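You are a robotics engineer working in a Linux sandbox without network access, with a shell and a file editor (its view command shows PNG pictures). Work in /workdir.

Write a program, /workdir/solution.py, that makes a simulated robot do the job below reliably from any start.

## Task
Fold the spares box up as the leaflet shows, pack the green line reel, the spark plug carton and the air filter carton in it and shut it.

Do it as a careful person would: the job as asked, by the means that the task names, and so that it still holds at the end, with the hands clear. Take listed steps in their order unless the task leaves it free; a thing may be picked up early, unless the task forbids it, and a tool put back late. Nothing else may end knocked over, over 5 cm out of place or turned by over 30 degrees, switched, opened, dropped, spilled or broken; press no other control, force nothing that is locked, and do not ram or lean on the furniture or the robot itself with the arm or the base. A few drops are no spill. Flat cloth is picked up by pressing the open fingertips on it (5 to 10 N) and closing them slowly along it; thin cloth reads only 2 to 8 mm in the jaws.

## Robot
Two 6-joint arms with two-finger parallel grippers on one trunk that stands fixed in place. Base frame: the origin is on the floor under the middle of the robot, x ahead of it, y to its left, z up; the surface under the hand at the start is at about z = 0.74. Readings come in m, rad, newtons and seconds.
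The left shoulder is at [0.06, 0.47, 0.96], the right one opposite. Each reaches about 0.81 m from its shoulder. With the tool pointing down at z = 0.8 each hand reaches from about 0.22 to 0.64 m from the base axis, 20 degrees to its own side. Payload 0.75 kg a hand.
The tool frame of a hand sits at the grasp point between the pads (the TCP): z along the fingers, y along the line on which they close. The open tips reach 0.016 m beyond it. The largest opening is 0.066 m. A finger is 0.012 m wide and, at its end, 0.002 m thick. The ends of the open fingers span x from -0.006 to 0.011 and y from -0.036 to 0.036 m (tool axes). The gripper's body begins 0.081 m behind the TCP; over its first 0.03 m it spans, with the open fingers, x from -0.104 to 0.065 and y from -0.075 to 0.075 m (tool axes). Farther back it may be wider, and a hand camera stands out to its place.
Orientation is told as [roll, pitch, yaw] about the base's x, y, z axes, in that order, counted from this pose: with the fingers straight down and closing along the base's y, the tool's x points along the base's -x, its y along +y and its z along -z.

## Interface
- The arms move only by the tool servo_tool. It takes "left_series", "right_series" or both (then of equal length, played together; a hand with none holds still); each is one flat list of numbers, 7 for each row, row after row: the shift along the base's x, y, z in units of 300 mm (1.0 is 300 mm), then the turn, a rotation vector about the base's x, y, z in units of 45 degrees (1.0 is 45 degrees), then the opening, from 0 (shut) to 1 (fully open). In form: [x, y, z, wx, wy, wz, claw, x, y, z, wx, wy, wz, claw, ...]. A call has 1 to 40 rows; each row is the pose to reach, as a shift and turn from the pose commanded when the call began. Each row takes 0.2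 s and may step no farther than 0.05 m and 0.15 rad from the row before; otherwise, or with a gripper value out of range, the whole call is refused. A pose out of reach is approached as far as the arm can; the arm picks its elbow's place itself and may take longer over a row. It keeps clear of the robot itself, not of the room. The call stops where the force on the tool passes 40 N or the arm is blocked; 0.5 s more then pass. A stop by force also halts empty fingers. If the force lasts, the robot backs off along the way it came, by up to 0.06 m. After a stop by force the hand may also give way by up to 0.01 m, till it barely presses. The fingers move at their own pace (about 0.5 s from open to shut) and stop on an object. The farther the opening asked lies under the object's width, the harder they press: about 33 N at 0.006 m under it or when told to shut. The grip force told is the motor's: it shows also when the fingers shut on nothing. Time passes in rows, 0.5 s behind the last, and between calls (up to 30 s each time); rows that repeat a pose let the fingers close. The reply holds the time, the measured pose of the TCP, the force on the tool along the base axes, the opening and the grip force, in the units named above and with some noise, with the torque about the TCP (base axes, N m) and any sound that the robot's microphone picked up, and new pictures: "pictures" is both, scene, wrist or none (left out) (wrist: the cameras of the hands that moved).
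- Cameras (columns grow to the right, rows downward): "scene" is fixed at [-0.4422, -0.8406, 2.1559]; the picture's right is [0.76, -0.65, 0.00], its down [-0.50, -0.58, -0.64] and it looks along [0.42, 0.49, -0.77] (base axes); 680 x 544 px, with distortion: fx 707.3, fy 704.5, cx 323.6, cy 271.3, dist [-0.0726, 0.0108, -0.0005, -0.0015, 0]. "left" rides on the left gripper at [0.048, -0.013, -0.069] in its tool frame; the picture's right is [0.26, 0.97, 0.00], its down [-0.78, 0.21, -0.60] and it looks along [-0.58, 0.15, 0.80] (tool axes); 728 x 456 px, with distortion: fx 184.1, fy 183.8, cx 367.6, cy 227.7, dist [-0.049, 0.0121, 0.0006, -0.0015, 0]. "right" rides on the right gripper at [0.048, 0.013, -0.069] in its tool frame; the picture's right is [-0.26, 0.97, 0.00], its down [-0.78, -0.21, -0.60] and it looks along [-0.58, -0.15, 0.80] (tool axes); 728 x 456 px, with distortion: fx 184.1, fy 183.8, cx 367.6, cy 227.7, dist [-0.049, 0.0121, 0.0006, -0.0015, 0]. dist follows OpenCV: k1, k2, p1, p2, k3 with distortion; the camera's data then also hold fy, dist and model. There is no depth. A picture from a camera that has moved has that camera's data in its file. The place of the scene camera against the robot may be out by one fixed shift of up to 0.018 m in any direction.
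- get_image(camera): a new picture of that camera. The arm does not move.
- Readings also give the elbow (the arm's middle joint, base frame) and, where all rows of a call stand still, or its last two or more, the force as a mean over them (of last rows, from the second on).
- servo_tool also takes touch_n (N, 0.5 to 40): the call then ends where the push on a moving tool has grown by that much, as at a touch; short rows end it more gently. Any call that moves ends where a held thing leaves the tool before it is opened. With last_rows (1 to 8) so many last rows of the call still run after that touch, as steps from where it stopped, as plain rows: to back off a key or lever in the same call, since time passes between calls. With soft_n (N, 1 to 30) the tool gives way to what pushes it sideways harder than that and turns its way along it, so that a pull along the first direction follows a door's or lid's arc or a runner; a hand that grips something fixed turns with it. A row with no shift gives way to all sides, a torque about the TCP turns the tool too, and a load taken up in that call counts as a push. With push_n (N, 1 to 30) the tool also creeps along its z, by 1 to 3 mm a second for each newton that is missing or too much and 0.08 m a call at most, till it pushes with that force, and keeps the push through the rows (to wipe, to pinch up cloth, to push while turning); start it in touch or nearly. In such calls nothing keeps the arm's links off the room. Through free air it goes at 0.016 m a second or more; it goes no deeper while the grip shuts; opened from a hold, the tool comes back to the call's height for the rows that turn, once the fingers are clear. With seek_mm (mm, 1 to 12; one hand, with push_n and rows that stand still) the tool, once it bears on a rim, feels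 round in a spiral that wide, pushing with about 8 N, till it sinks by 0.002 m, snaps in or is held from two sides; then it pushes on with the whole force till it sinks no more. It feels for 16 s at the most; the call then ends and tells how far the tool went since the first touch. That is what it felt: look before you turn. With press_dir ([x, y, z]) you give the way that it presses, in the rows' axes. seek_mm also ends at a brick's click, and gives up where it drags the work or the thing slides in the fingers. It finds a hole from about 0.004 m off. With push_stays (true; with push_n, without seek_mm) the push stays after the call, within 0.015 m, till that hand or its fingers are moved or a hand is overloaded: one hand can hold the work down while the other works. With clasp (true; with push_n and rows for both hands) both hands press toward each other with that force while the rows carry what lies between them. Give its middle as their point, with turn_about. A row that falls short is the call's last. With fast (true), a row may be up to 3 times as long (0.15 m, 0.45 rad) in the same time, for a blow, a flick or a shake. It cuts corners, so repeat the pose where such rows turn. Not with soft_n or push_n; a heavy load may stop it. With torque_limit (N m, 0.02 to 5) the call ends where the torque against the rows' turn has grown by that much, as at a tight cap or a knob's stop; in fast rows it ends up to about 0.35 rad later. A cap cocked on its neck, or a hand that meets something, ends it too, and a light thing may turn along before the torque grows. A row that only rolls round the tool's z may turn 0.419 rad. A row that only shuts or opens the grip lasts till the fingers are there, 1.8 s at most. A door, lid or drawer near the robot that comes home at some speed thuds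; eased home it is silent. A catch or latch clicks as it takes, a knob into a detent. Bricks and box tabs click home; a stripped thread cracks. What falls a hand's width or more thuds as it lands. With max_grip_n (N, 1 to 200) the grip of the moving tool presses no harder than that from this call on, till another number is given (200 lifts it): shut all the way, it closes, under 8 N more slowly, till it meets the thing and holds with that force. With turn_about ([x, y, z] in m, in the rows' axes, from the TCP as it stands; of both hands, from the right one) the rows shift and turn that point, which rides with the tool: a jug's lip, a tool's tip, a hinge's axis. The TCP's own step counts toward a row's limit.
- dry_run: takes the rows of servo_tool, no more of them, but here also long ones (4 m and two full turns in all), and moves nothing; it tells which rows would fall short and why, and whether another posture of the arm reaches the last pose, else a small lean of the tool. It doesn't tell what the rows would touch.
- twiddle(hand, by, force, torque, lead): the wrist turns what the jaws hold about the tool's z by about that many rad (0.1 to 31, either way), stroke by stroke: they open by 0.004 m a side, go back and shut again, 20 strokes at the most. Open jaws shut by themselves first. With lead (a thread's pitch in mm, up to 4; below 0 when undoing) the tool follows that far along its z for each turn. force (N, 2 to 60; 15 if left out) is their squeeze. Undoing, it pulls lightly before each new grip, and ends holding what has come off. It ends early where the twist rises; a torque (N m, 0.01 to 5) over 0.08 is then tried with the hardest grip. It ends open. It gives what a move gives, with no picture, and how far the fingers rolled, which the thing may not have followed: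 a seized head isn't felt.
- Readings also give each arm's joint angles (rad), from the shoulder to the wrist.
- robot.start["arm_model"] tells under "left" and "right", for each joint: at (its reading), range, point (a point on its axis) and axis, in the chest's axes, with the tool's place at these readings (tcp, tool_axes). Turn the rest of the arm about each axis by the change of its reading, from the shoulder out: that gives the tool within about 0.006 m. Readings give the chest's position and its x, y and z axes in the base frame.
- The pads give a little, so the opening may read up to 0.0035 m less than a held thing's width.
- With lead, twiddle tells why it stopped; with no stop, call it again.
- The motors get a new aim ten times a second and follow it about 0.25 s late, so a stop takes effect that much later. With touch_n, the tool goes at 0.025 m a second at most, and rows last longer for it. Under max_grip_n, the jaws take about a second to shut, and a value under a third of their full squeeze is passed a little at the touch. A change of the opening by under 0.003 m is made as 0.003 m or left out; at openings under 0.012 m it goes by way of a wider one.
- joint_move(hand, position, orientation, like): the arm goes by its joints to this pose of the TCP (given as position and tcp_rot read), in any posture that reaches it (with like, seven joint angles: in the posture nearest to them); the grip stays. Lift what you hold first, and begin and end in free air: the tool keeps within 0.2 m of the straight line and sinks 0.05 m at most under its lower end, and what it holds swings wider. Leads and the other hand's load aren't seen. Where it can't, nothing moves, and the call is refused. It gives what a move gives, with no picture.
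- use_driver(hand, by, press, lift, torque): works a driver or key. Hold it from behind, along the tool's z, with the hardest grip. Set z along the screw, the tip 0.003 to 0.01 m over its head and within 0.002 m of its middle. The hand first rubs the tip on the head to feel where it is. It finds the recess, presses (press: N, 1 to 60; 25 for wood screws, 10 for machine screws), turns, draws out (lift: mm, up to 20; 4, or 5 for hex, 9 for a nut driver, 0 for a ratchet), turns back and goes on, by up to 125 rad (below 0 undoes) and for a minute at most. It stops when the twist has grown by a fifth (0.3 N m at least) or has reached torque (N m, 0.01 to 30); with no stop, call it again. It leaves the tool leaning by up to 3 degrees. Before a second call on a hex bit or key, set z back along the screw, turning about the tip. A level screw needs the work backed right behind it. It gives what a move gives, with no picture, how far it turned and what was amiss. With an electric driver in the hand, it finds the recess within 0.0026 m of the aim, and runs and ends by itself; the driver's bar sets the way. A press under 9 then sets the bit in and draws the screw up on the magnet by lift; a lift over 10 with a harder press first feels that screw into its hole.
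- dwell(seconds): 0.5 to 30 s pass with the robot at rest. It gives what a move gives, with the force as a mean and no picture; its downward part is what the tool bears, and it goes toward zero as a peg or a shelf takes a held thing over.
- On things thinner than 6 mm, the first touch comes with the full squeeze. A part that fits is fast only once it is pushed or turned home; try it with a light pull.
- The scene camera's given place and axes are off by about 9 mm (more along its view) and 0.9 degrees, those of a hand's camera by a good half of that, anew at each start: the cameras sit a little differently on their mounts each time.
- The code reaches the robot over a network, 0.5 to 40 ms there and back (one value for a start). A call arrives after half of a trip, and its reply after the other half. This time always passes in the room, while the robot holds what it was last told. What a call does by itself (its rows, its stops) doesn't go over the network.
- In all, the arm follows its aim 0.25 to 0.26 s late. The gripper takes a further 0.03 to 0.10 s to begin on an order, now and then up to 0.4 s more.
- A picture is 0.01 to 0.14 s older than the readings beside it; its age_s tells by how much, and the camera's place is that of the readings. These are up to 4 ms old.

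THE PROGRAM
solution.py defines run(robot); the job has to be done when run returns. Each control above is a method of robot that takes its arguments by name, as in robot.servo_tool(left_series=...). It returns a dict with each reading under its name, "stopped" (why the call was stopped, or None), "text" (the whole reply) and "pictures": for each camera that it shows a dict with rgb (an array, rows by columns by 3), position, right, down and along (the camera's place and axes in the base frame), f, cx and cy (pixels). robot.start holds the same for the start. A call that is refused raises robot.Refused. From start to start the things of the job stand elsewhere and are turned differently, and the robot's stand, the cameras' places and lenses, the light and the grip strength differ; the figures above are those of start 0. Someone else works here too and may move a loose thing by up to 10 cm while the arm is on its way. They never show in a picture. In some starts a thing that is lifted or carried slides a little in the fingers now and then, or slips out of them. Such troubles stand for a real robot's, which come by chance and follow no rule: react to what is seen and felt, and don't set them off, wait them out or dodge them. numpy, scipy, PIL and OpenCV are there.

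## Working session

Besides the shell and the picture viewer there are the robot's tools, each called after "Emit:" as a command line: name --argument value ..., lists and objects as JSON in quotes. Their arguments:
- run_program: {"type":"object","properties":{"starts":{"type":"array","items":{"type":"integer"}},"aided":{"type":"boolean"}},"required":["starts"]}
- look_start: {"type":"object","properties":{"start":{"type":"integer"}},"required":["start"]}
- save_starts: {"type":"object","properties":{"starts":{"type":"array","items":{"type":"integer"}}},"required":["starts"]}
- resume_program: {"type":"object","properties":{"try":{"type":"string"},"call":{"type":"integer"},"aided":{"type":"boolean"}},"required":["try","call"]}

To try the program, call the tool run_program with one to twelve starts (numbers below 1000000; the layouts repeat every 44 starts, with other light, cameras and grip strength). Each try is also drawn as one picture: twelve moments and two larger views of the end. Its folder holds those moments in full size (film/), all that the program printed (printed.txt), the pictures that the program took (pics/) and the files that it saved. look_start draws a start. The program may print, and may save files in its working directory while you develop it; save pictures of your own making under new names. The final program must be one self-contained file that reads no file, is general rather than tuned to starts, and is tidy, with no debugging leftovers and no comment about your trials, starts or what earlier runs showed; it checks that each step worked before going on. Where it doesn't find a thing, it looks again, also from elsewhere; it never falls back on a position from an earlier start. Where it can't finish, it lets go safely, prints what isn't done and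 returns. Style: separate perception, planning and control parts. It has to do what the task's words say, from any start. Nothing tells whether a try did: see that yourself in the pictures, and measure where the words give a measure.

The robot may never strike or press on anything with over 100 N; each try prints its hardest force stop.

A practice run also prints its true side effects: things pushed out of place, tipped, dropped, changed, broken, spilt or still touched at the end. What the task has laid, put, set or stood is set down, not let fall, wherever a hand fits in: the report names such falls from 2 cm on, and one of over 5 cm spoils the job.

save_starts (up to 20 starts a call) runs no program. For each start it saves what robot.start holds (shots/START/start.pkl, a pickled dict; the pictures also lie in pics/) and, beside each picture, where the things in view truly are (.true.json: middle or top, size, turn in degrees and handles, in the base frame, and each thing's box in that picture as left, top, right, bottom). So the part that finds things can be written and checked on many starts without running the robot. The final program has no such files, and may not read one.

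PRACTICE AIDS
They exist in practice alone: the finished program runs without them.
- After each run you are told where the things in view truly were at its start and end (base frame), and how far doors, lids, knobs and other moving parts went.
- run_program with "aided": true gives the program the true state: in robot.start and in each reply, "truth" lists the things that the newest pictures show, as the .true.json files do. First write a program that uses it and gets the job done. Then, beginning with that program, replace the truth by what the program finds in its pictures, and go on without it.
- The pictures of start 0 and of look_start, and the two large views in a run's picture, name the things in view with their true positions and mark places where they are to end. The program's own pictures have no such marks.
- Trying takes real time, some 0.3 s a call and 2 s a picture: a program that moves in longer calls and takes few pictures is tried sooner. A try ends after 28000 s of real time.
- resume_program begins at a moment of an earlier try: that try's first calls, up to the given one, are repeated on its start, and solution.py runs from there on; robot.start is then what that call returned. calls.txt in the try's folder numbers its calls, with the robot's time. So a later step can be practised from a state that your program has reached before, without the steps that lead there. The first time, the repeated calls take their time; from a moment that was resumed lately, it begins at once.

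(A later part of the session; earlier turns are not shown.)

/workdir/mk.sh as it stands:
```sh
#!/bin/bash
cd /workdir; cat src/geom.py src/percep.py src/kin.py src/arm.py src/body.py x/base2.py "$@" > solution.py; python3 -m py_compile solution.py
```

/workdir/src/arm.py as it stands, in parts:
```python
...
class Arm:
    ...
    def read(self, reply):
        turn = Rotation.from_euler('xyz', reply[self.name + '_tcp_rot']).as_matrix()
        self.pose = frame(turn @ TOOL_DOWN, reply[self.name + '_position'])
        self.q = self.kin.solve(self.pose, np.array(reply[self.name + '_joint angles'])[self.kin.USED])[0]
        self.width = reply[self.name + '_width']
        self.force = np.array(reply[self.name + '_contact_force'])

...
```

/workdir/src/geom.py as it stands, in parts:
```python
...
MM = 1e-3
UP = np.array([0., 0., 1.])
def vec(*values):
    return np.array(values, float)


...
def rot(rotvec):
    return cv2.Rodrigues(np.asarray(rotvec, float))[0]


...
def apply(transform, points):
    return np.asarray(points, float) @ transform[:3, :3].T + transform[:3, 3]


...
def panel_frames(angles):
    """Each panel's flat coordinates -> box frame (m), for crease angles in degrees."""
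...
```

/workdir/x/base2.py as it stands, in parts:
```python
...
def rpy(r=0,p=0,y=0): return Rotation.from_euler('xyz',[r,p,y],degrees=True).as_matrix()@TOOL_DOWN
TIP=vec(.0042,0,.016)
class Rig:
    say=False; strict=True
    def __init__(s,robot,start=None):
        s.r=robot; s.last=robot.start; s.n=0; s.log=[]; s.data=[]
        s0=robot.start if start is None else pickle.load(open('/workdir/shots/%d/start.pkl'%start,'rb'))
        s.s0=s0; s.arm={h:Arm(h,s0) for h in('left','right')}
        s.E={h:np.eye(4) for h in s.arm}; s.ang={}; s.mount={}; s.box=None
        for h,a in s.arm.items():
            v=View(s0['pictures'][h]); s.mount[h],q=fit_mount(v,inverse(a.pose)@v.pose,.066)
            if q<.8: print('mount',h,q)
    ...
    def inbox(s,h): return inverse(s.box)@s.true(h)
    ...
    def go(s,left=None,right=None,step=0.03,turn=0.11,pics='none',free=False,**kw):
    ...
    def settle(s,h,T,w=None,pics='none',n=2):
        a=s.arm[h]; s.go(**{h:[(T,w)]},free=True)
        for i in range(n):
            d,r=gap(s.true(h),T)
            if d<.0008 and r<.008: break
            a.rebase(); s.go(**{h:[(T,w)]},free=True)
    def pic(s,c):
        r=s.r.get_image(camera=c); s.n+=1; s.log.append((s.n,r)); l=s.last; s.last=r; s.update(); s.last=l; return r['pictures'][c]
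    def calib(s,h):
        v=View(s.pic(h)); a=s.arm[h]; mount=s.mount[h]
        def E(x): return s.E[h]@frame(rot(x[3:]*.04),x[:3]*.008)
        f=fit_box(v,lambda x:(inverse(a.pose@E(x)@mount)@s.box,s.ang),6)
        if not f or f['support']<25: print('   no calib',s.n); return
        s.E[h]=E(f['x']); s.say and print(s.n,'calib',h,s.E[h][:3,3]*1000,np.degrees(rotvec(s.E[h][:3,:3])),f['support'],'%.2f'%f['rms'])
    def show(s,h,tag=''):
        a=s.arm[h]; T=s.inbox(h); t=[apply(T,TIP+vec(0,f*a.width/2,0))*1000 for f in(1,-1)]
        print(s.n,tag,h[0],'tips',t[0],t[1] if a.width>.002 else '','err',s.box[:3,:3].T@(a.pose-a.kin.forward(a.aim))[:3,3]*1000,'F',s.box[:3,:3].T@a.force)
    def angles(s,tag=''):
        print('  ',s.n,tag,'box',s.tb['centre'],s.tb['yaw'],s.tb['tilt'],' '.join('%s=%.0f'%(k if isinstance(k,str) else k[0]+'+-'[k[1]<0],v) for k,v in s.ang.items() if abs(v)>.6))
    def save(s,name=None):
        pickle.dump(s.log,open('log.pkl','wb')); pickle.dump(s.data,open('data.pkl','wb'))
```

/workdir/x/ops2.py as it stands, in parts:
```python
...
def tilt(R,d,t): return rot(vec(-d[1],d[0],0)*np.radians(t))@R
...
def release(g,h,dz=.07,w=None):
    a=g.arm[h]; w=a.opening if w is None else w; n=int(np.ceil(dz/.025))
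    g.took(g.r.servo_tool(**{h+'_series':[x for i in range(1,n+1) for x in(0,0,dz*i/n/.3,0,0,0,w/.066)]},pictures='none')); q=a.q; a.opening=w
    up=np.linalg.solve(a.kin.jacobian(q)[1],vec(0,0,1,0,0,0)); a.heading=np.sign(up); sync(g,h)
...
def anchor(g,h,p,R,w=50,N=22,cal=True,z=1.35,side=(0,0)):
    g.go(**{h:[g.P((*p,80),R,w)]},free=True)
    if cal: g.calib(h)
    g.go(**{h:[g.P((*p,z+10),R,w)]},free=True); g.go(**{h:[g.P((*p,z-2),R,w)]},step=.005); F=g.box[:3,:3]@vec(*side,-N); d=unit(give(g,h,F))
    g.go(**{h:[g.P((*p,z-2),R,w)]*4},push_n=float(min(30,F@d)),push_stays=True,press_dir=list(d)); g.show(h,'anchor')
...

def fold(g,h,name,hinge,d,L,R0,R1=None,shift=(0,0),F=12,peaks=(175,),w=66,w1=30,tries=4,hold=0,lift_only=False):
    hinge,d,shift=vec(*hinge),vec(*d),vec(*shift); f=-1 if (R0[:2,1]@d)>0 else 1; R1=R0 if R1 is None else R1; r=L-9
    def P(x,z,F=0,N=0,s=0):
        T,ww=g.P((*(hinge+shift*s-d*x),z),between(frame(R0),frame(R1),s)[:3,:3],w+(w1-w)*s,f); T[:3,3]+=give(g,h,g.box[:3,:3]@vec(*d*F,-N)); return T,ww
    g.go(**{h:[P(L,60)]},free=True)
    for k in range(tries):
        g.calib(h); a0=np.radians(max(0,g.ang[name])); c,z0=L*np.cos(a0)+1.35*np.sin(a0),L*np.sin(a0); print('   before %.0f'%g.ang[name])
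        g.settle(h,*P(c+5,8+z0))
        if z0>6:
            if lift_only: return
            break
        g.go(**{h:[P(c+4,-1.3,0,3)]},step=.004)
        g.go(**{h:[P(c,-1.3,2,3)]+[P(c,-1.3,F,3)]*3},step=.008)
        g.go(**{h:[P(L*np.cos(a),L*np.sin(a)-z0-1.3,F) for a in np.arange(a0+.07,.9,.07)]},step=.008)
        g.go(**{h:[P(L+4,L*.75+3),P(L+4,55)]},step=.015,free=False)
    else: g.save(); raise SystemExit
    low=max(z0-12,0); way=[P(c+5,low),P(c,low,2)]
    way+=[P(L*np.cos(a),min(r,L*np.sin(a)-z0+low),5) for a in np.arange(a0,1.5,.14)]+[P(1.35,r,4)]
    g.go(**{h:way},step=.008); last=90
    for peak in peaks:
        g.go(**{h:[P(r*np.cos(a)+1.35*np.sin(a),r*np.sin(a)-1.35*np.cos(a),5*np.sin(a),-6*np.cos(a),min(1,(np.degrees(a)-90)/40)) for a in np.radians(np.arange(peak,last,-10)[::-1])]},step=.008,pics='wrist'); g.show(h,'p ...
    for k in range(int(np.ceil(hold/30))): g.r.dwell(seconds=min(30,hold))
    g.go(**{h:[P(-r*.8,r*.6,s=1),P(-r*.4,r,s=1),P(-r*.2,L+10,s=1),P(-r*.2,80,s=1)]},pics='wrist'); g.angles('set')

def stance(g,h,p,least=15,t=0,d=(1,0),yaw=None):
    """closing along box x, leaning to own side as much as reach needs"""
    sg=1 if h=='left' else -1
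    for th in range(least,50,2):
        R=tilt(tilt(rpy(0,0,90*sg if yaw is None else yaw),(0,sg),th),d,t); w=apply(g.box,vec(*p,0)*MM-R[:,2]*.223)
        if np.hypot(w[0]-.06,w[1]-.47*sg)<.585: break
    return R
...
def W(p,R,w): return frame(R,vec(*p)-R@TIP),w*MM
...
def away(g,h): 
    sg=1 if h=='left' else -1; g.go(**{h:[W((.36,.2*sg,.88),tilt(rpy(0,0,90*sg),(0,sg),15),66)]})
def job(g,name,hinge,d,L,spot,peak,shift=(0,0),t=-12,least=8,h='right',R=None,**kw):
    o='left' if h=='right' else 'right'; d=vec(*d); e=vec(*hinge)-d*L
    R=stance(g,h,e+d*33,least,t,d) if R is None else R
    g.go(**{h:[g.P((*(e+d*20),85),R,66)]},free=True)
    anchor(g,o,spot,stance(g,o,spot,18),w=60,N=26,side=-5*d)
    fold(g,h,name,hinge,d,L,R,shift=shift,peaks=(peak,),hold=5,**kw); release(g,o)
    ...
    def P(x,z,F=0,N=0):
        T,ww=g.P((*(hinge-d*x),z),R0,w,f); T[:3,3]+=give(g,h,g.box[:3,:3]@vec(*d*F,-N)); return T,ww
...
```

Emit:
resume_program --try "043_start8" --call 143 --aided true

```text
start 8: the program ran to its end; ended at 203 s after 45 calls; force stops 0; side effects: spares box lid is still touched; picture: runs/044_start8/film.png
truly, at the start (base frame, m): spares box middle [0.425, -0.163, 0.741], turned -169.0 degrees; green line reel middle [0.348, 0.196, 0.749], turned -109.0 degrees; spares box inside top [0.425, -0.165, 0.743], turned -169.0 degrees; spark plug carton middle [0.446, 0.175, 0.749], turned -116.0 degrees; air filter carton middle [0.539, 0.202, 0.748], turned -74.0 degrees; spares box inner wall middle [0.397, -0.02, 0.741], turned to 0.0 degrees (shut 90.0, open 0.0); spares box right side middle [0.323, -0.183, 0.741], turned to 0.0 degrees (shut 90.0, open 0.0); spares box right front ear middle [0.304, -0.088, 0.741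], turned to -0.0 degrees (shut 90.0, open 0.0); spares box wall top middle [0.402, -0.045, 0.741], turned to -0.0 degrees (shut 90.0, open 0.0); spares box front wall middle [0.407, -0.071, 0.741], turned to -0.0 degrees (shut 90.0, open 0.0); spares box right back ear middle [0.341, -0.275, 0.741], turned to 0.0 degrees (shut 90.0, open 0.0); spares box left front ear middle [0.509, -0.048, 0.741], turned to -0.0 degrees (shut 90.0, open 0.0); spares box back wall middle [0.443, -0.256, 0.741], turned to -0.0 degrees (shut 90.0, open 0.0); spares box left side middle [0.527, -0.143, 0.741], turned to 0.0 degrees (shut 90.0, open 0.0); spares box right lid wing middle [0.369, -0.364, 0.741], turned to 0.0 degrees (shut 90.0, open 0.0); spares box left back ear middle [0.545, -0.235, 0.741], turned to 0.0 degrees (shut 90.0, open 0.0)
truly, at the end (base frame, m): spares box middle [0.375, 0.003, 0.742], turned 175.0 degrees; spares box inside top [0.375, 0.002, 0.743], turned 175.0 degrees; spark plug carton middle [0.343, 0.301, 0.749], turned -89.0 degrees; air filter carton middle [0.42, 0.288, 0.748], turned -89.0 degrees; spares box back wall middle [0.366, -0.091, 0.741], turned to -0.1 degrees (shut 90.0, open 0.0); spares box lid middle [0.358, -0.179, 0.741], turned to 0.1 degrees (shut 90.0, open 0.0); spares box lid flap middle [0.35, -0.263, 0.745], turned to 10.1 degrees (shut 90.0, open 0.0); spares box left lid wing middle [0.431, -0.189, 0.758], turned to 101.0 degrees (shut 90.0, open 0.0); spares box right lid wing middle [0.284, -0.175, 0.758], turned to 101.1 degrees (shut 90.0, open 0.0); spares box left back ear middle [0.47, -0.1, 0.742], turned to 0.0 degrees (shut 90.0, open 0.0); spares box right back ear middle [0.263, -0.08, 0.742], turned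 to 0.0 degrees (shut 90.0, open 0.0); spares box left side middle [0.479, -0.007, 0.742], turned to 0.0 degrees (shut 90.0, open 0.0); spares box right side middle [0.271, 0.013, 0.742], turned to 0.1 degrees (shut 90.0, open 0.0); spares box front wall middle [0.384, 0.097, 0.742], turned to 0.0 degrees (shut 90.0, open 0.0); spares box left front ear middle [0.488, 0.09, 0.742], turned to 0.0 degrees (shut 90.0, open 0.0); spares box wall top middle [0.387, 0.123, 0.742], turned to -0.1 degrees (shut 90.0, open 0.0)
truly, parts that move: spares box inner wall turns from 90 (shut) to 0 (open) degrees: 0 at the start, 0 to 0 on the way, 0 at the end; spares box right side turns from 90 (shut) to 0 (open) degrees: 0 at the start, 0 to 0.1 on the way, 0.1 at the end; spares box right front ear turns from 90 (shut) to 0 (open) degrees: -0 at the start, -0 to -0 on the way, 0 at the end; spares box wall top turns from 90 (shut) to 0 (open) degrees: -0 at the start, -0.1 to -0 on the way, -0.1 at the end; spares box front wall turns from 90 (shut) to 0 (open) degrees: -0 at the start, -0 to -0 on the way, 0 at the end; spares box right back ear turns from 90 (shut) to 0 (open) degrees: 0 at the start, 0 to 0 on the way, 0 at the end; spares box left front ear turns from 90 (shut) to 0 (open) degrees: -0 at the start, -0 to -0 on the way, 0 at the end; spares box back wall turns from 90 (shut) to 0 (open) degrees: -0 at the start, -0.1 to -0 on the way, -0.1 at the end
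9 anchor l tips [ -29.2 -138.9    5.4] [  31.9 -137.8    6.4] err [ 1.1 -2.9  6.2] F [ 2.1 -0.1 16.6]
16 down a=0.2 lid 0.1 r tips [  -4.  -230.7   24.7] [  -3.4 -292.3    1.8] err [1.9 0.2 6.2] F [-3.6 -5.3 22.4]
[-3.9 15.6  3.9] [-1.6 -1.  -1.7]
18 touch a=0.2 lid 0.1 r tips [  -2.9 -230.4   24.3] [  -3.4 -292.2    1.6] err [ 3.  -5.7  5.3] F [-11.5 -15.   27. ]
20 in a=0.0 lid 0.1 r tips [  -1.4 -223.3   24.9] [  -2.2 -285.3    2.7] err [  6.5 -11.8   2.5] F [ -2.7 -12.7   1.6]
22 a10 a=2.4 lid 0.1 r tips [  -1.2 -223.1   25.7] [  -2.1 -285.3    4.1] err [  5.3 -13.4  -4.4] F [ 1.  -9.9 -3.4]
24 a20 a=0.9 lid 0.1 r tips [  -8.7 -207.2   35.6] [  -8.  -269.2   13.2] err [-1.3  0.1 -0.9] F [-0.2 -0.7 -3.3]
   26 set box [0.376, 0.003, 0.742] 174.0 0 wing+=101 wing-=101 flap=1
33 down a=0.9 lid 0.1 r tips [  -4.6 -227.8   14.3] [  -4.  -292.3    1.1] err [0.4 0.8 5.8] F [-2.7 -5.6 26.2]
[-2.6 22.4  5.5] [-1.6 -1.  -1.6]
35 touch a=0.9 lid 0.1 r tips [  -3.1 -227.3   14.6] [  -3.7 -292.     2.3] err [ 1.1 -5.9  4.7] F [ -8.8 -12.4  24.9]
37 in a=0.9 lid 0.1 r tips [  -1.4 -220.8   12.8] [  -3.2 -285.8    2.2] err [  3.8 -18.5  -1.3] F [ -5.9 -15.6  12.6]
39 a10 a=2.6 lid 0.1 r tips [  -1.4 -219.5   13.5] [  -3.1 -284.6    3.1] err [  2.6 -20.2  -7.8] F [ -1.  -14.6  -3.9]
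41 a20 a=10.0 lid 0.1 r tips [  -0.8 -219.    18.1] [  -2.9 -284.1    8.2] err [  3.  -21.6  -9.6] F [ -0.8 -14.2  -4.5]
43 a35 a=26.4 lid 0.1 r tips [  -1.6 -216.7   27.1] [  -3.3 -281.9   16.7] err [  2.9 -23.5  -8. ] F [ -1.7 -16.4  -1.3]
   45 set box [0.375, 0.003, 0.742] 175.0 0 wing+=101 wing-=101 flap=10
```

```bash
cd /workdir
python3 - <<'E'
s=open('x/ops2.py').read()
a=s.index("        g.go(**{h:[P(c+4,-1.3,0,3)]},step=.004)\n        g.go(**{h:[P(c,-1.3,2,3)]+"); b=s.index("        g.go(**{h:[P(L+4,L*.75+3)")
s=s[:a]+'''        g.go(**{h:[P(c+4,-4.5)]},step=.004); zt=max(-4.,apply(g.inbox(h),TIP+vec(0,f*w*MM/2,0))[2]*1000); Fk=F+3*k
        g.go(**{h:[P(c-2,zt-1,3)]*3+[P(c-4,zt,Fk,4)]*3},step=.008); x=(apply(g.inbox(h),TIP+vec(0,f*w*MM/2,0))[:2]*1000-hinge)@-d; print('   zt %.1f x-c %.1f'%(zt,x-c),g.arm[h].force)
        g.go(**{h:[P(L*np.cos(a)-4,L*np.sin(a)-z0+zt,Fk) for a in np.arange(a0+.07,.95,.07)]},step=.008)
'''+s[b:]
s=s.replace("F=12,peaks","F=13,peaks")
open('x/ops2.py','w').write(s)
E
cat > x/e15.py <<'E'
def run(robot):
    g=Rig(robot,8); g.pic('right'); release(g,'left')
    job(g,'flap',(0,-249.5),(0,1),36.8,(0,-135),180,R=tilt(rpy(0,0,0),(0,1),-12))
    job(g,('side',1),(81.5,-50),(-1,0),45.5,(-50,-25),152,shift=(0,-5),least=12)
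    job(g,('side',-1),(-81.5,-10),(1,0),45.5,(30,15),152,shift=(0,-45),t=-8,least=15)
    g.pic('scene'); g.save()
E
./mk.sh x/ops2.py x/e15.py; tail -1 runs/044_start8/calls.txt
```

```text
188 203.1 s servo_tool
```

Emit:
resume_program --try "044_start8" --call 188 --aided true

```text
start 8: the program ran to its end; ended at 268 s after 46 calls; force stops 0; side effects: none; picture: runs/045_start8/film.png
truly, at the start (base frame, m): spares box middle [0.425, -0.163, 0.741], turned -169.0 degrees; green line reel middle [0.348, 0.196, 0.749], turned -109.0 degrees; spares box inside top [0.425, -0.165, 0.743], turned -169.0 degrees; spark plug carton middle [0.446, 0.175, 0.749], turned -116.0 degrees; air filter carton middle [0.539, 0.202, 0.748], turned -74.0 degrees; spares box inner wall middle [0.397, -0.02, 0.741], turned to 0.0 degrees (shut 90.0, open 0.0); spares box right side middle [0.323, -0.183, 0.741], turned to 0.0 degrees (shut 90.0, open 0.0); spares box right front ear middle [0.304, -0.088, 0.741], turned to -0.0 degrees (shut 90.0, open 0.0); spares box wall top middle [0.402, -0.045, 0.741], turned to -0.0 degrees (shut 90.0, open 0.0); spares box front wall middle [0.407, -0.071, 0.741], turned to -0.0 degrees (shut 90.0, open 0.0); spares box right back ear middle [0.341, -0.275, 0.741], turned to 0.0 degrees (shut 90.0, open 0.0); spares box left front ear middle [0.509, -0.048, 0.741], turned to -0.0 degrees (shut 90.0, open 0.0); spares box back wall middle [0.443, -0.256, 0.741], turned to -0.0 degrees (shut 90.0, open 0.0); spares box left side middle [0.527, -0.143, 0.741], turned to 0.0 degrees (shut 90.0, open 0.0); spares box right lid wing middle [0.369, -0.364, 0.741], turned to 0.0 degrees (shut 90.0, open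 0.0); spares box left back ear middle [0.545, -0.235, 0.741], turned to 0.0 degrees (shut 90.0, open 0.0)
truly, at the end (base frame, m): spares box middle [0.37, 0.007, 0.742], turned 171.0 degrees; green line reel middle [0.268, 0.31, 0.749], turned -109.0 degrees; spares box inside top [0.37, 0.005, 0.743], turned 171.0 degrees; spark plug carton middle [0.343, 0.301, 0.749], turned -89.0 degrees; air filter carton middle [0.42, 0.288, 0.748], turned -89.0 degrees; spares box right side middle [0.267, 0.022, 0.742], turned to 0.0 degrees (shut 90.0, open 0.0); spares box front wall middle [0.384, 0.1, 0.742], turned to 0.0 degrees (shut 90.0, open 0.0); spares box right front ear middle [0.282, 0.118, 0.742], turned to 0.0 degrees (shut 90.0, open 0.0); spares box right back ear middle [0.253, -0.07, 0.742], turned to 0.0 degrees (shut 90.0, open 0.0); spares box back wall middle [0.356, -0.087, 0.742], turned to 0.0 degrees (shut 90.0, open 0.0); spares box wall top middle [0.388, 0.125, 0.742], turned to -0.1 degrees (shut 90.0, open 0.0); spares box left side middle [0.453, -0.006, 0.764], turned to 83.2 degrees (shut 90.0, open 0.0); spares box inner wall middle [0.392, 0.151, 0.742], turned to 0.1 degrees (shut 90.0, open 0.0); spares box left back ear middle [0.442, -0.099, 0.763], turned to -7.1 degrees (shut 90.0, open 0.0); spares box left front ear middle [0.471, 0.089, 0.763], turned to -7.1 degrees (shut 90.0, open 0.0); spares box right lid wing middle [0.269, -0.166, 0.758], turned to 101.0 degrees (shut 90.0, open 0.0)
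truly, parts that move: spares box inner wall turns from 90 (shut) to 0 (open) degrees: 0 at the start, 0 to 0.1 on the way, 0.1 at the end; spares box right side turns from 90 (shut) to 0 (open) degrees: 0 at the start, 0 to 1 on the way, 0 at the end; spares box right front ear turns from 90 (shut) to 0 (open) degrees: -0 at the start, -0 to -0 on the way, 0 at the end; spares box wall top turns from 90 (shut) to 0 (open) degrees: -0 at the start, -0.1 to -0 on the way, -0.1 at the end; spares box front wall turns from 90 (shut) to 0 (open) degrees: -0 at the start, -0 to -0 on the way, 0 at the end; spares box right back ear turns from 90 (shut) to 0 (open) degrees: 0 at the start, 0 to 0 on the way, 0 at the end; spares box left front ear turns from 90 (shut) to 0 (open) degrees: -0 at the start, -21.2 to -0 on the way, -7.1 at the end; spares box back wall turns from 90 (shut) to 0 (open) degrees: -0 at the start, -0.1 to -0 on the way, 0 at the end
11 anchor l tips [ -28.5 -139.2    5.5] [  32.6 -138.3    6.7] err [ 1.8 -3.5  6.5] F [ 1.4  3.6 17.8]
   before 10
16 p180 r tips [   0.7 -192.    15.5] [   0.9 -222.     8.7] err [ 3.7  2.7 11.5] F [ -6.5 -10.5  30.5]
   16  box [0.375, 0.0, 0.742] 175.0 0 flap=172 wing+=101 wing-=101
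   17 set box [0.375, 0.0, 0.742] 175.0 0 flap=101 wing+=101 wing-=101
   NEAR 20 -1
25 anchor l tips [-79.7 -29.1   3.8] [-18.3 -29.    4.7] err [ 0.8 -3.6  4.9] F [-0.6 -2.  16.9]
   before 0
   zt 1.0 x-c -0.2 [17.1  1.4  0.2]
   NEAR 33 4
   before 22
40 p152 r tips [ 53.2 -52.5  27.1] [ 24.1 -52.1  32.7] err [12.7  2.9 15.8] F [ 3.9  0.6 13.4]
   40  box [0.37, 0.005, 0.741] 171.0 0 flap=101 wing+=101 wing-=101 back ear+=-11 side+=141 front ear+=-11
   41 set box [0.37, 0.005, 0.741] 171.0 0 flap=101 wing+=101 wing-=101 back ear+=-7 side+=83 front ear+=-11
   NEAR 44 -18
   REACH 44  row 4 (row 4: the arm would meet the other arm; short by 0.01 m and 0.017 rad)
```

```bash
cd /workdir
python3 - <<'E'
s=open('x/ops2.py').read()
s=s.replace("    g.go(**{h:[g.P((*(e+d*20),85),R,66)]},free=True)\n    anchor","    away(g,o); g.go(**{h:[g.P((*(e+d*20),85),R,66)]},free=True)\n    anchor")
s=s.replace("W((.36,.2*sg,.88)","W((.36,.17*sg,.85)")
s+='''
def ear(g,h,end,s,peak,r=33,hold=4,high=27):
    """end=+1 front, -1 back"""
    name=('front ear' if end>0 else 'back ear',s); R=stance(g,h,(s*70,end*40),0); f=1 if R[0,1]*s<0 else -1
    def P(e,up=0,out=10):
        F=panel_frames({('side',s):g.ang['side',s],name:e})[name]; p=apply(F,vec(s*(81.5+high),end*(68.3+r),-1.35-np.interp(e,(0,45,90,125,145),(6,9,9,4,0)))*MM)*1000
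        wall=81.5+high*np.cos(np.radians(g.ang['side',s]))+1.35; w=max(0,wall+out-s*p[0])
        return g.P(p+UP*up,R,w,f)
    g.go(**{h:[P(-25,50)]},free=True); g.calib(h); e0=g.ang[name]-10; g.settle(h,*P(e0,0,5))
    g.go(**{h:[P(e,0,np.interp(e,(0,90,120,peak),(5,10,8,0))) for e in np.arange(peak,e0,-12)[::-1]]},step=.01,pics='wrist'); g.show(h); g.angles('w %.1f'%(g.arm[h].width*1000))
    g.r.dwell(seconds=hold); g.go(**{h:[P(peak-25,0,8),P(90,5,10),P(80,50,10)]},pics='wrist'); g.angles('set')
'''
open('x/ops2.py','w').write(s)
E
cat > x/e15.py <<'E'
def run(robot):
    g=Rig(robot,8); g.pic('right')
    job(g,('side',-1),(-81.5,-10),(1,0),45.5,(30,15),152,shift=(0,-45),t=-8,least=15)
    away(g,'left'); anchor(g,'right',(0,-45),stance(g,'right',(0,-45),25),w=60,N=20)
    for s in(1,-1): ear(g,'left',1,s,142)
    g.pic('scene'); g.save()
E
./mk.sh x/ops2.py x/e15.py; tail -5 runs/045_start8/calls.txt
```

```text
230 263.3 s dwell
231 264.6 s servo_tool
232 265.7 s servo_tool
233 266.4 s joint_move
234 267.8 s servo_tool
```

Emit:
resume_program --try "045_start8" --call 231 --aided true

```text
start 8: the program ran to its end; ended at 352 s after 60 calls; force stops 0; side effects: spares box is still touched; picture: runs/046_start8/film.png
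truly, at the start (base frame, m): spares box middle [0.425, -0.163, 0.741], turned -169.0 degrees; green line reel middle [0.348, 0.196, 0.749], turned -109.0 degrees; spares box inside top [0.425, -0.165, 0.743], turned -169.0 degrees; spark plug carton middle [0.446, 0.175, 0.749], turned -116.0 degrees; air filter carton middle [0.539, 0.202, 0.748], turned -74.0 degrees; spares box inner wall middle [0.397, -0.02, 0.741], turned to 0.0 degrees (shut 90.0, open 0.0); spares box right side middle [0.323, -0.183, 0.741], turned to 0.0 degrees (shut 90.0, open 0.0); spares box right front ear middle [0.304, -0.088, 0.741], turned to -0.0 degrees (shut 90.0, open 0.0); spares box wall top middle [0.402, -0.045, 0.741], turned to -0.0 degrees (shut 90.0, open 0.0); spares box front wall middle [0.407, -0.071, 0.741], turned to -0.0 degrees (shut 90.0, open 0.0); spares box right back ear middle [0.341, -0.275, 0.741], turned to 0.0 degrees (shut 90.0, open 0.0); spares box left front ear middle [0.509, -0.048, 0.741], turned to -0.0 degrees (shut 90.0, open 0.0); spares box back wall middle [0.443, -0.256, 0.741], turned to -0.0 degrees (shut 90.0, open 0.0); spares box left side middle [0.527, -0.143, 0.741], turned to 0.0 degrees (shut 90.0, open 0.0); spares box right lid wing middle [0.369, -0.364, 0.741], turned to 0.0 degrees (shut 90.0, open 0.0); spares box left back ear middle [0.545, -0.235, 0.741], turned to 0.0 degrees (shut 90.0, open 0.0)
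truly, at the end (base frame, m): spares box middle [0.367, 0.018, 0.741], turned 172.0 degrees; green line reel middle [0.268, 0.31, 0.749], turned -109.0 degrees; spares box inside top [0.367, 0.017, 0.743], turned 172.0 degrees; spark plug carton middle [0.343, 0.301, 0.749], turned -89.0 degrees; air filter carton middle [0.42, 0.288, 0.748], turned -89.0 degrees; spares box back wall middle [0.353, -0.075, 0.742], turned to 0.1 degrees (shut 90.0, open 0.0); spares box right front ear middle [0.298, 0.126, 0.764], turned to -1.5 degrees (shut 90.0, open 0.0); spares box right back ear middle [0.266, -0.061, 0.764], turned to -12.2 degrees (shut 90.0, open 0.0); spares box left back ear middle [0.44, -0.087, 0.763], turned to -7.4 degrees (shut 90.0, open 0.0); spares box right side middle [0.285, 0.03, 0.764], turned to 86.1 degrees (shut 90.0, open 0.0); spares box front wall middle [0.381, 0.112, 0.742], turned to 0.2 degrees (shut 90.0, open 0.0); spares box left side middle [0.45, 0.006, 0.764], turned to 83.2 degrees (shut 90.0, open 0.0); spares box wall top middle [0.385, 0.137, 0.742], turned to 0.6 degrees (shut 90.0, open 0.0); spares box inner wall middle [0.388, 0.162, 0.742], turned to 0.9 degrees (shut 90.0, open 0.0); spares box lid middle [0.34, -0.163, 0.742], turned to -0.1 degrees (shut 90.0, open 0.0); spares box right lid wing middle [0.267, -0.155, 0.758], turned to 101.0 degrees (shut 90.0, open 0.0)
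truly, parts that move: spares box inner wall turns from 90 (shut) to 0 (open) degrees: 0 at the start, 0 to 0.9 on the way, 0.9 at the end; spares box right side turns from 90 (shut) to 0 (open) degrees: 0 at the start, 0 to 146.6 on the way, 86.1 at the end; spares box right front ear turns from 90 (shut) to 0 (open) degrees: -0 at the start, -27.9 to -0 on the way, -1.5 at the end; spares box wall top turns from 90 (shut) to 0 (open) degrees: -0 at the start, -0.1 to 0.6 on the way, 0.6 at the end; spares box front wall turns from 90 (shut) to 0 (open) degrees: -0 at the start, -0 to 0.2 on the way, 0.2 at the end; spares box right back ear turns from 90 (shut) to 0 (open) degrees: 0 at the start, -27.9 to 0 on the way, -12.2 at the end; spares box left front ear turns from 90 (shut) to 0 (open) degrees: -0 at the start, -21.2 to 0.9 on the way, -0.6 at the end; spares box back wall turns from 90 (shut) to 0 (open) degrees: -0 at the start, -0.1 to 0.2 on the way, 0.1 at the end
10 anchor l tips [ 1.  13.6  2.2] [59.9 14.4  3.9] err [-0.  -0.6  3.5] F [ 1.5  4.3 21. ]
   before 0
   NEAR 17 0
   zt 0.7 x-c -38.5 [-3.5 -2.6  4.4]
   NEAR 18 -8
   NEAR 19 -6
   before 0
   NEAR 25 -3
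   zt 0.9 x-c -2.4 [-16.8  -5.6   5.9]
   NEAR 26 -9
   NEAR 27 -9
   before 40
   NEAR 32 -14
   NEAR 33 -11
33 p152 r tips [-24.7 -50.9  29.4] [-54.6 -50.8  25.2] err [-10.    9.7  13.1] F [-7.4 -7.  15.1]
   33  box [0.375, 0.007, 0.741] 173.0 0 side-=141 back ear+=-7 back ear-=-10 side+=83 front ear-=-10 wing+=101 wing-=101 front ear+=-7
   34 set box [0.375, 0.007, 0.741] 173.0 0 side-=85 back ear+=-7 back ear-=-12 side+=83 front ear-=-11 wing+=101 wing-=101 front ear+=-7
42 anchor r tips [ 30.2 -38.4   5.6] [-30.  -38.7   4.4] err [-0.1  5.9  5.1] F [-0.1 -1.  15.7]
48  l tips [69.1 49.1 32.4] [92.1 49.4 32.5] err [5.8 6.7 3. ] F [-2.4  5.   1.2]
   48 w 23.0 box [0.362, 0.021, 0.741] 174.0 0 side-=84 back ear+=-7 back ear-=-12 side+=115 front ear-=-11 wing+=101 wing-=101 inner=1 front ear+=1
   49 set box [0.358, 0.024, 0.741] 177.0 0 side-=84 back ear+=-7 back ear-=-12 side+=83 front ear-=-11 wing+=101 wing-=101 inner=1
55  l tips [-96.1  41.9  28.8] [-73.   43.2  28.6] err [-2.  -0.4 -0.3] F [-4.4  5.   2.7]
   55 w 23.2 box [0.364, 0.02, 0.741] 174.0 0 side-=118 back ear+=-7 back ear-=-12 side+=83 wing+=101 wing-=101 inner=1
   56 set box [0.367, 0.018, 0.741] 172.0 0 side-=86 back ear+=-7 back ear-=-12 side+=83 front ear-=-2 wing+=101 wing-=101 inner=1
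```

```bash
cd /workdir
python3 - <<'E'
s=open('x/ops2.py').read()
s=s[:s.index('def ear(')]+'''
def ear(g,h,end,s,peaks,r=33,hold=4,high=25,side=84):
    """end=+1 front, -1 back"""
    name=('front ear' if end>0 else 'back ear',s); a=g.arm[h]; turn=s*end; az=-50 if h=='left' else 50
    yaw=min((-270,-90,90,270),key=lambda y:abs(y+turn*75-az)); R0=rot(vec(0,s*np.pi/2,0))@rpy(0,0,yaw)
    def P(e,w=0,up=0,side=side):
        F=panel_frames({('side',s):side,name:e})[name]; p=apply(F,vec(s*(81.5+high),end*(68.3+r),0)*MM)*1000
        return g.P(p+UP*up,F[:3,:3]@R0,w)
    g.go(**{h:[P(0,40,55)]},free=True); g.calib(h); e0=g.ang[name]; g.settle(h,*P(e0,30,0,g.ang['side',s])); a.opening=0
    g.go(**{h:[(None,0)]*3},max_grip_n=200); last=e0
    for peak in peaks:
        b=g.box; g.go(**{h:[P(e) for e in np.arange(peak,last,-7)[::-1]]},turn=.14,pics='wrist'); g.show(h); g.angles('e%d w %.1f'%(peak,a.width*1000)); last=peak
    g.r.dwell(seconds=hold); g.go(**{h:[P(e) for e in np.arange(peak,85,-7)]+[P(85,25)]*3+[P(85,25,55)]},turn=.14,pics='wrist'); g.angles('set')
'''
open('x/ops2.py','w').write(s)
s=open('x/base2.py').read()
s=s.replace("if abs(v)>.6))","if abs(v)>1.6 and abs(v-s.told.get(k,0))>.9)); s.told=dict(s.ang)").replace("    say=False;","    told={}; say=False;")
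open('x/base2.py','w').write(s)
E
cat > x/e15.py <<'E'
def run(robot):
    g=Rig(robot,8); g.pic('left'); release(g,'right'); g.told=dict(g.ang)
    away(g,'left'); anchor(g,'right',(0,-45),stance(g,'right',(0,-45),25),w=60,N=20)
    for s in(1,-1): ear(g,'left',1,s,(70,150))
    g.pic('scene'); g.save()
E
./mk.sh x/ops2.py x/e15.py; tail -2 runs/046_start8/calls.txt
```

```text
290 351.8 s servo_tool
291 351.8 s get_image
```

Emit:
resume_program --try "046_start8" --call 291 --aided true

```text
start 8: the program crashed; ended at 383 s after 18 calls; force stops 0; side effects: spares box is still touched; spares box left front ear is still touched; picture: runs/047_start8/film.png
truly, at the start (base frame, m): spares box middle [0.425, -0.163, 0.741], turned -169.0 degrees; green line reel middle [0.348, 0.196, 0.749], turned -109.0 degrees; spares box inside top [0.425, -0.165, 0.743], turned -169.0 degrees; spark plug carton middle [0.446, 0.175, 0.749], turned -116.0 degrees; air filter carton middle [0.539, 0.202, 0.748], turned -74.0 degrees; spares box inner wall middle [0.397, -0.02, 0.741], turned to 0.0 degrees (shut 90.0, open 0.0); spares box right side middle [0.323, -0.183, 0.741], turned to 0.0 degrees (shut 90.0, open 0.0); spares box right front ear middle [0.304, -0.088, 0.741], turned to -0.0 degrees (shut 90.0, open 0.0); spares box wall top middle [0.402, -0.045, 0.741], turned to -0.0 degrees (shut 90.0, open 0.0); spares box front wall middle [0.407, -0.071, 0.741], turned to -0.0 degrees (shut 90.0, open 0.0); spares box right back ear middle [0.341, -0.275, 0.741], turned to 0.0 degrees (shut 90.0, open 0.0); spares box left front ear middle [0.509, -0.048, 0.741], turned to -0.0 degrees (shut 90.0, open 0.0); spares box back wall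 middle [0.443, -0.256, 0.741], turned to -0.0 degrees (shut 90.0, open 0.0); spares box left side middle [0.527, -0.143, 0.741], turned to 0.0 degrees (shut 90.0, open 0.0); spares box right lid wing middle [0.369, -0.364, 0.741], turned to 0.0 degrees (shut 90.0, open 0.0); spares box left back ear middle [0.545, -0.235, 0.741], turned to 0.0 degrees (shut 90.0, open 0.0)
truly, at the end (base frame, m): spares box middle [0.37, 0.022, 0.742], turned 172.0 degrees; green line reel middle [0.268, 0.31, 0.749], turned -109.0 degrees; spares box inside top [0.37, 0.021, 0.743], turned 172.0 degrees; air filter carton middle [0.42, 0.288, 0.748], turned -89.0 degrees; spares box left front ear middle [0.46, 0.096, 0.774], turned to 51.7 degrees (shut 90.0, open 0.0); spares box back wall middle [0.356, -0.071, 0.741], turned to 0.3 degrees (shut 90.0, open 0.0); spares box right back ear middle [0.269, -0.057, 0.763], turned to -12.2 degrees (shut 90.0, open 0.0); spares box left side middle [0.465, 0.008, 0.76], turned to 51.2 degrees (shut 90.0, open 0.0); spares box front wall middle [0.384, 0.116, 0.742], turned to 0.2 degrees (shut 90.0, open 0.0); spares box left back ear middle [0.453, -0.085, 0.757], turned to -5.4 degrees (shut 90.0, open 0.0); spares box wall top middle [0.388, 0.141, 0.743], turned to 0.6 degrees (shut 90.0, open 0.0); spares box right side middle [0.288, 0.035, 0.764], turned to 84.6 degrees (shut 90.0, open 0.0); spares box inner wall middle [0.392, 0.166, 0.743], turned to 0.9 degrees (shut 90.0, open 0.0); spares box lid middle [0.343, -0.159, 0.742], turned to -0.0 degrees (shut 90.0, open 0.0); spares box left lid wing middle [0.416, -0.173, 0.758], turned to 100.9 degrees (shut 90.0, open 0.0); spares box right lid wing middle [0.27, -0.151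, 0.758], turned to 101.0 degrees (shut 90.0, open 0.0)
truly, parts that move: spares box inner wall turns from 90 (shut) to 0 (open) degrees: 0 at the start, 0 to 0.9 on the way, 0.9 at the end; spares box right side turns from 90 (shut) to 0 (open) degrees: 0 at the start, 0 to 146.6 on the way, 84.6 at the end; spares box right front ear turns from 90 (shut) to 0 (open) degrees: -0 at the start, -27.9 to -0 on the way, -1.5 at the end; spares box wall top turns from 90 (shut) to 0 (open) degrees: -0 at the start, -0.1 to 0.6 on the way, 0.6 at the end; spares box front wall turns from 90 (shut) to 0 (open) degrees: -0 at the start, -0 to 0.2 on the way, 0.2 at the end; spares box right back ear turns from 90 (shut) to 0 (open) degrees: 0 at the start, -27.9 to 0 on the way, -12.2 at the end; spares box left front ear turns from 90 (shut) to 0 (open) degrees: -0 at the start, -0.6 to 51.7 on the way, 51.7 at the end; spares box back wall turns from 90 (shut) to 0 (open) degrees: -0 at the start, -0 to 0.3 on the way, 0.3 at the end
11 anchor r tips [ 33.2 -40.4   6.3] [-27.  -40.5   5.3] err [2.9 4.1 5.6] F [-0.5 -2.  16.7]
   IK miss left 0.223
   IK miss left 0.218
   IK miss left 0.218
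   IK miss left 0.218
   IK miss left 0.219
   IK miss left 0.231
   IK miss left 0.243
   IK miss left 0.255
   IK miss left 0.268
   IK miss left 0.28
   IK miss left 0.292
   IK miss left 0.304
Traceback (most recent call last):
  File "solution.py", line 639, in run
    for s in(1,-1): ear(g,'left',1,s,(70,150))
                    ~~~^^^^^^^^^^^^^^^^^^^^^^^
  File "solution.py", line 634, in ear
    b=g.box; g.go(**{h:[P(e) for e in np.arange(peak,last,-7)[::-1]]},turn=.14,pics='wrist'); g.show(h); g.angles('e%d w %.1f'%(peak,a.width*1000)); last=peak
             ~~~~^^^^^^^^^^^^^^^^^^^^^^^^^^^^^^^^^^^^^^^^^^^^^^^^^^^^^^^^^^^^^^^^^^^^^^^^^^^
  File "solution.py", line 475, in go
    s.took(s.r.servo_tool(pictures=pics if k+40>=n else 'none',**args,**kw))
           ~~~~~~~~~~~~~~^^^^^^^^^^^^^^^^^^^^^^^^^^^^^^^^^^^^^^^^^^^^^^^^^^
Refused: row 24 steps farther than a row can; nothing moved
```

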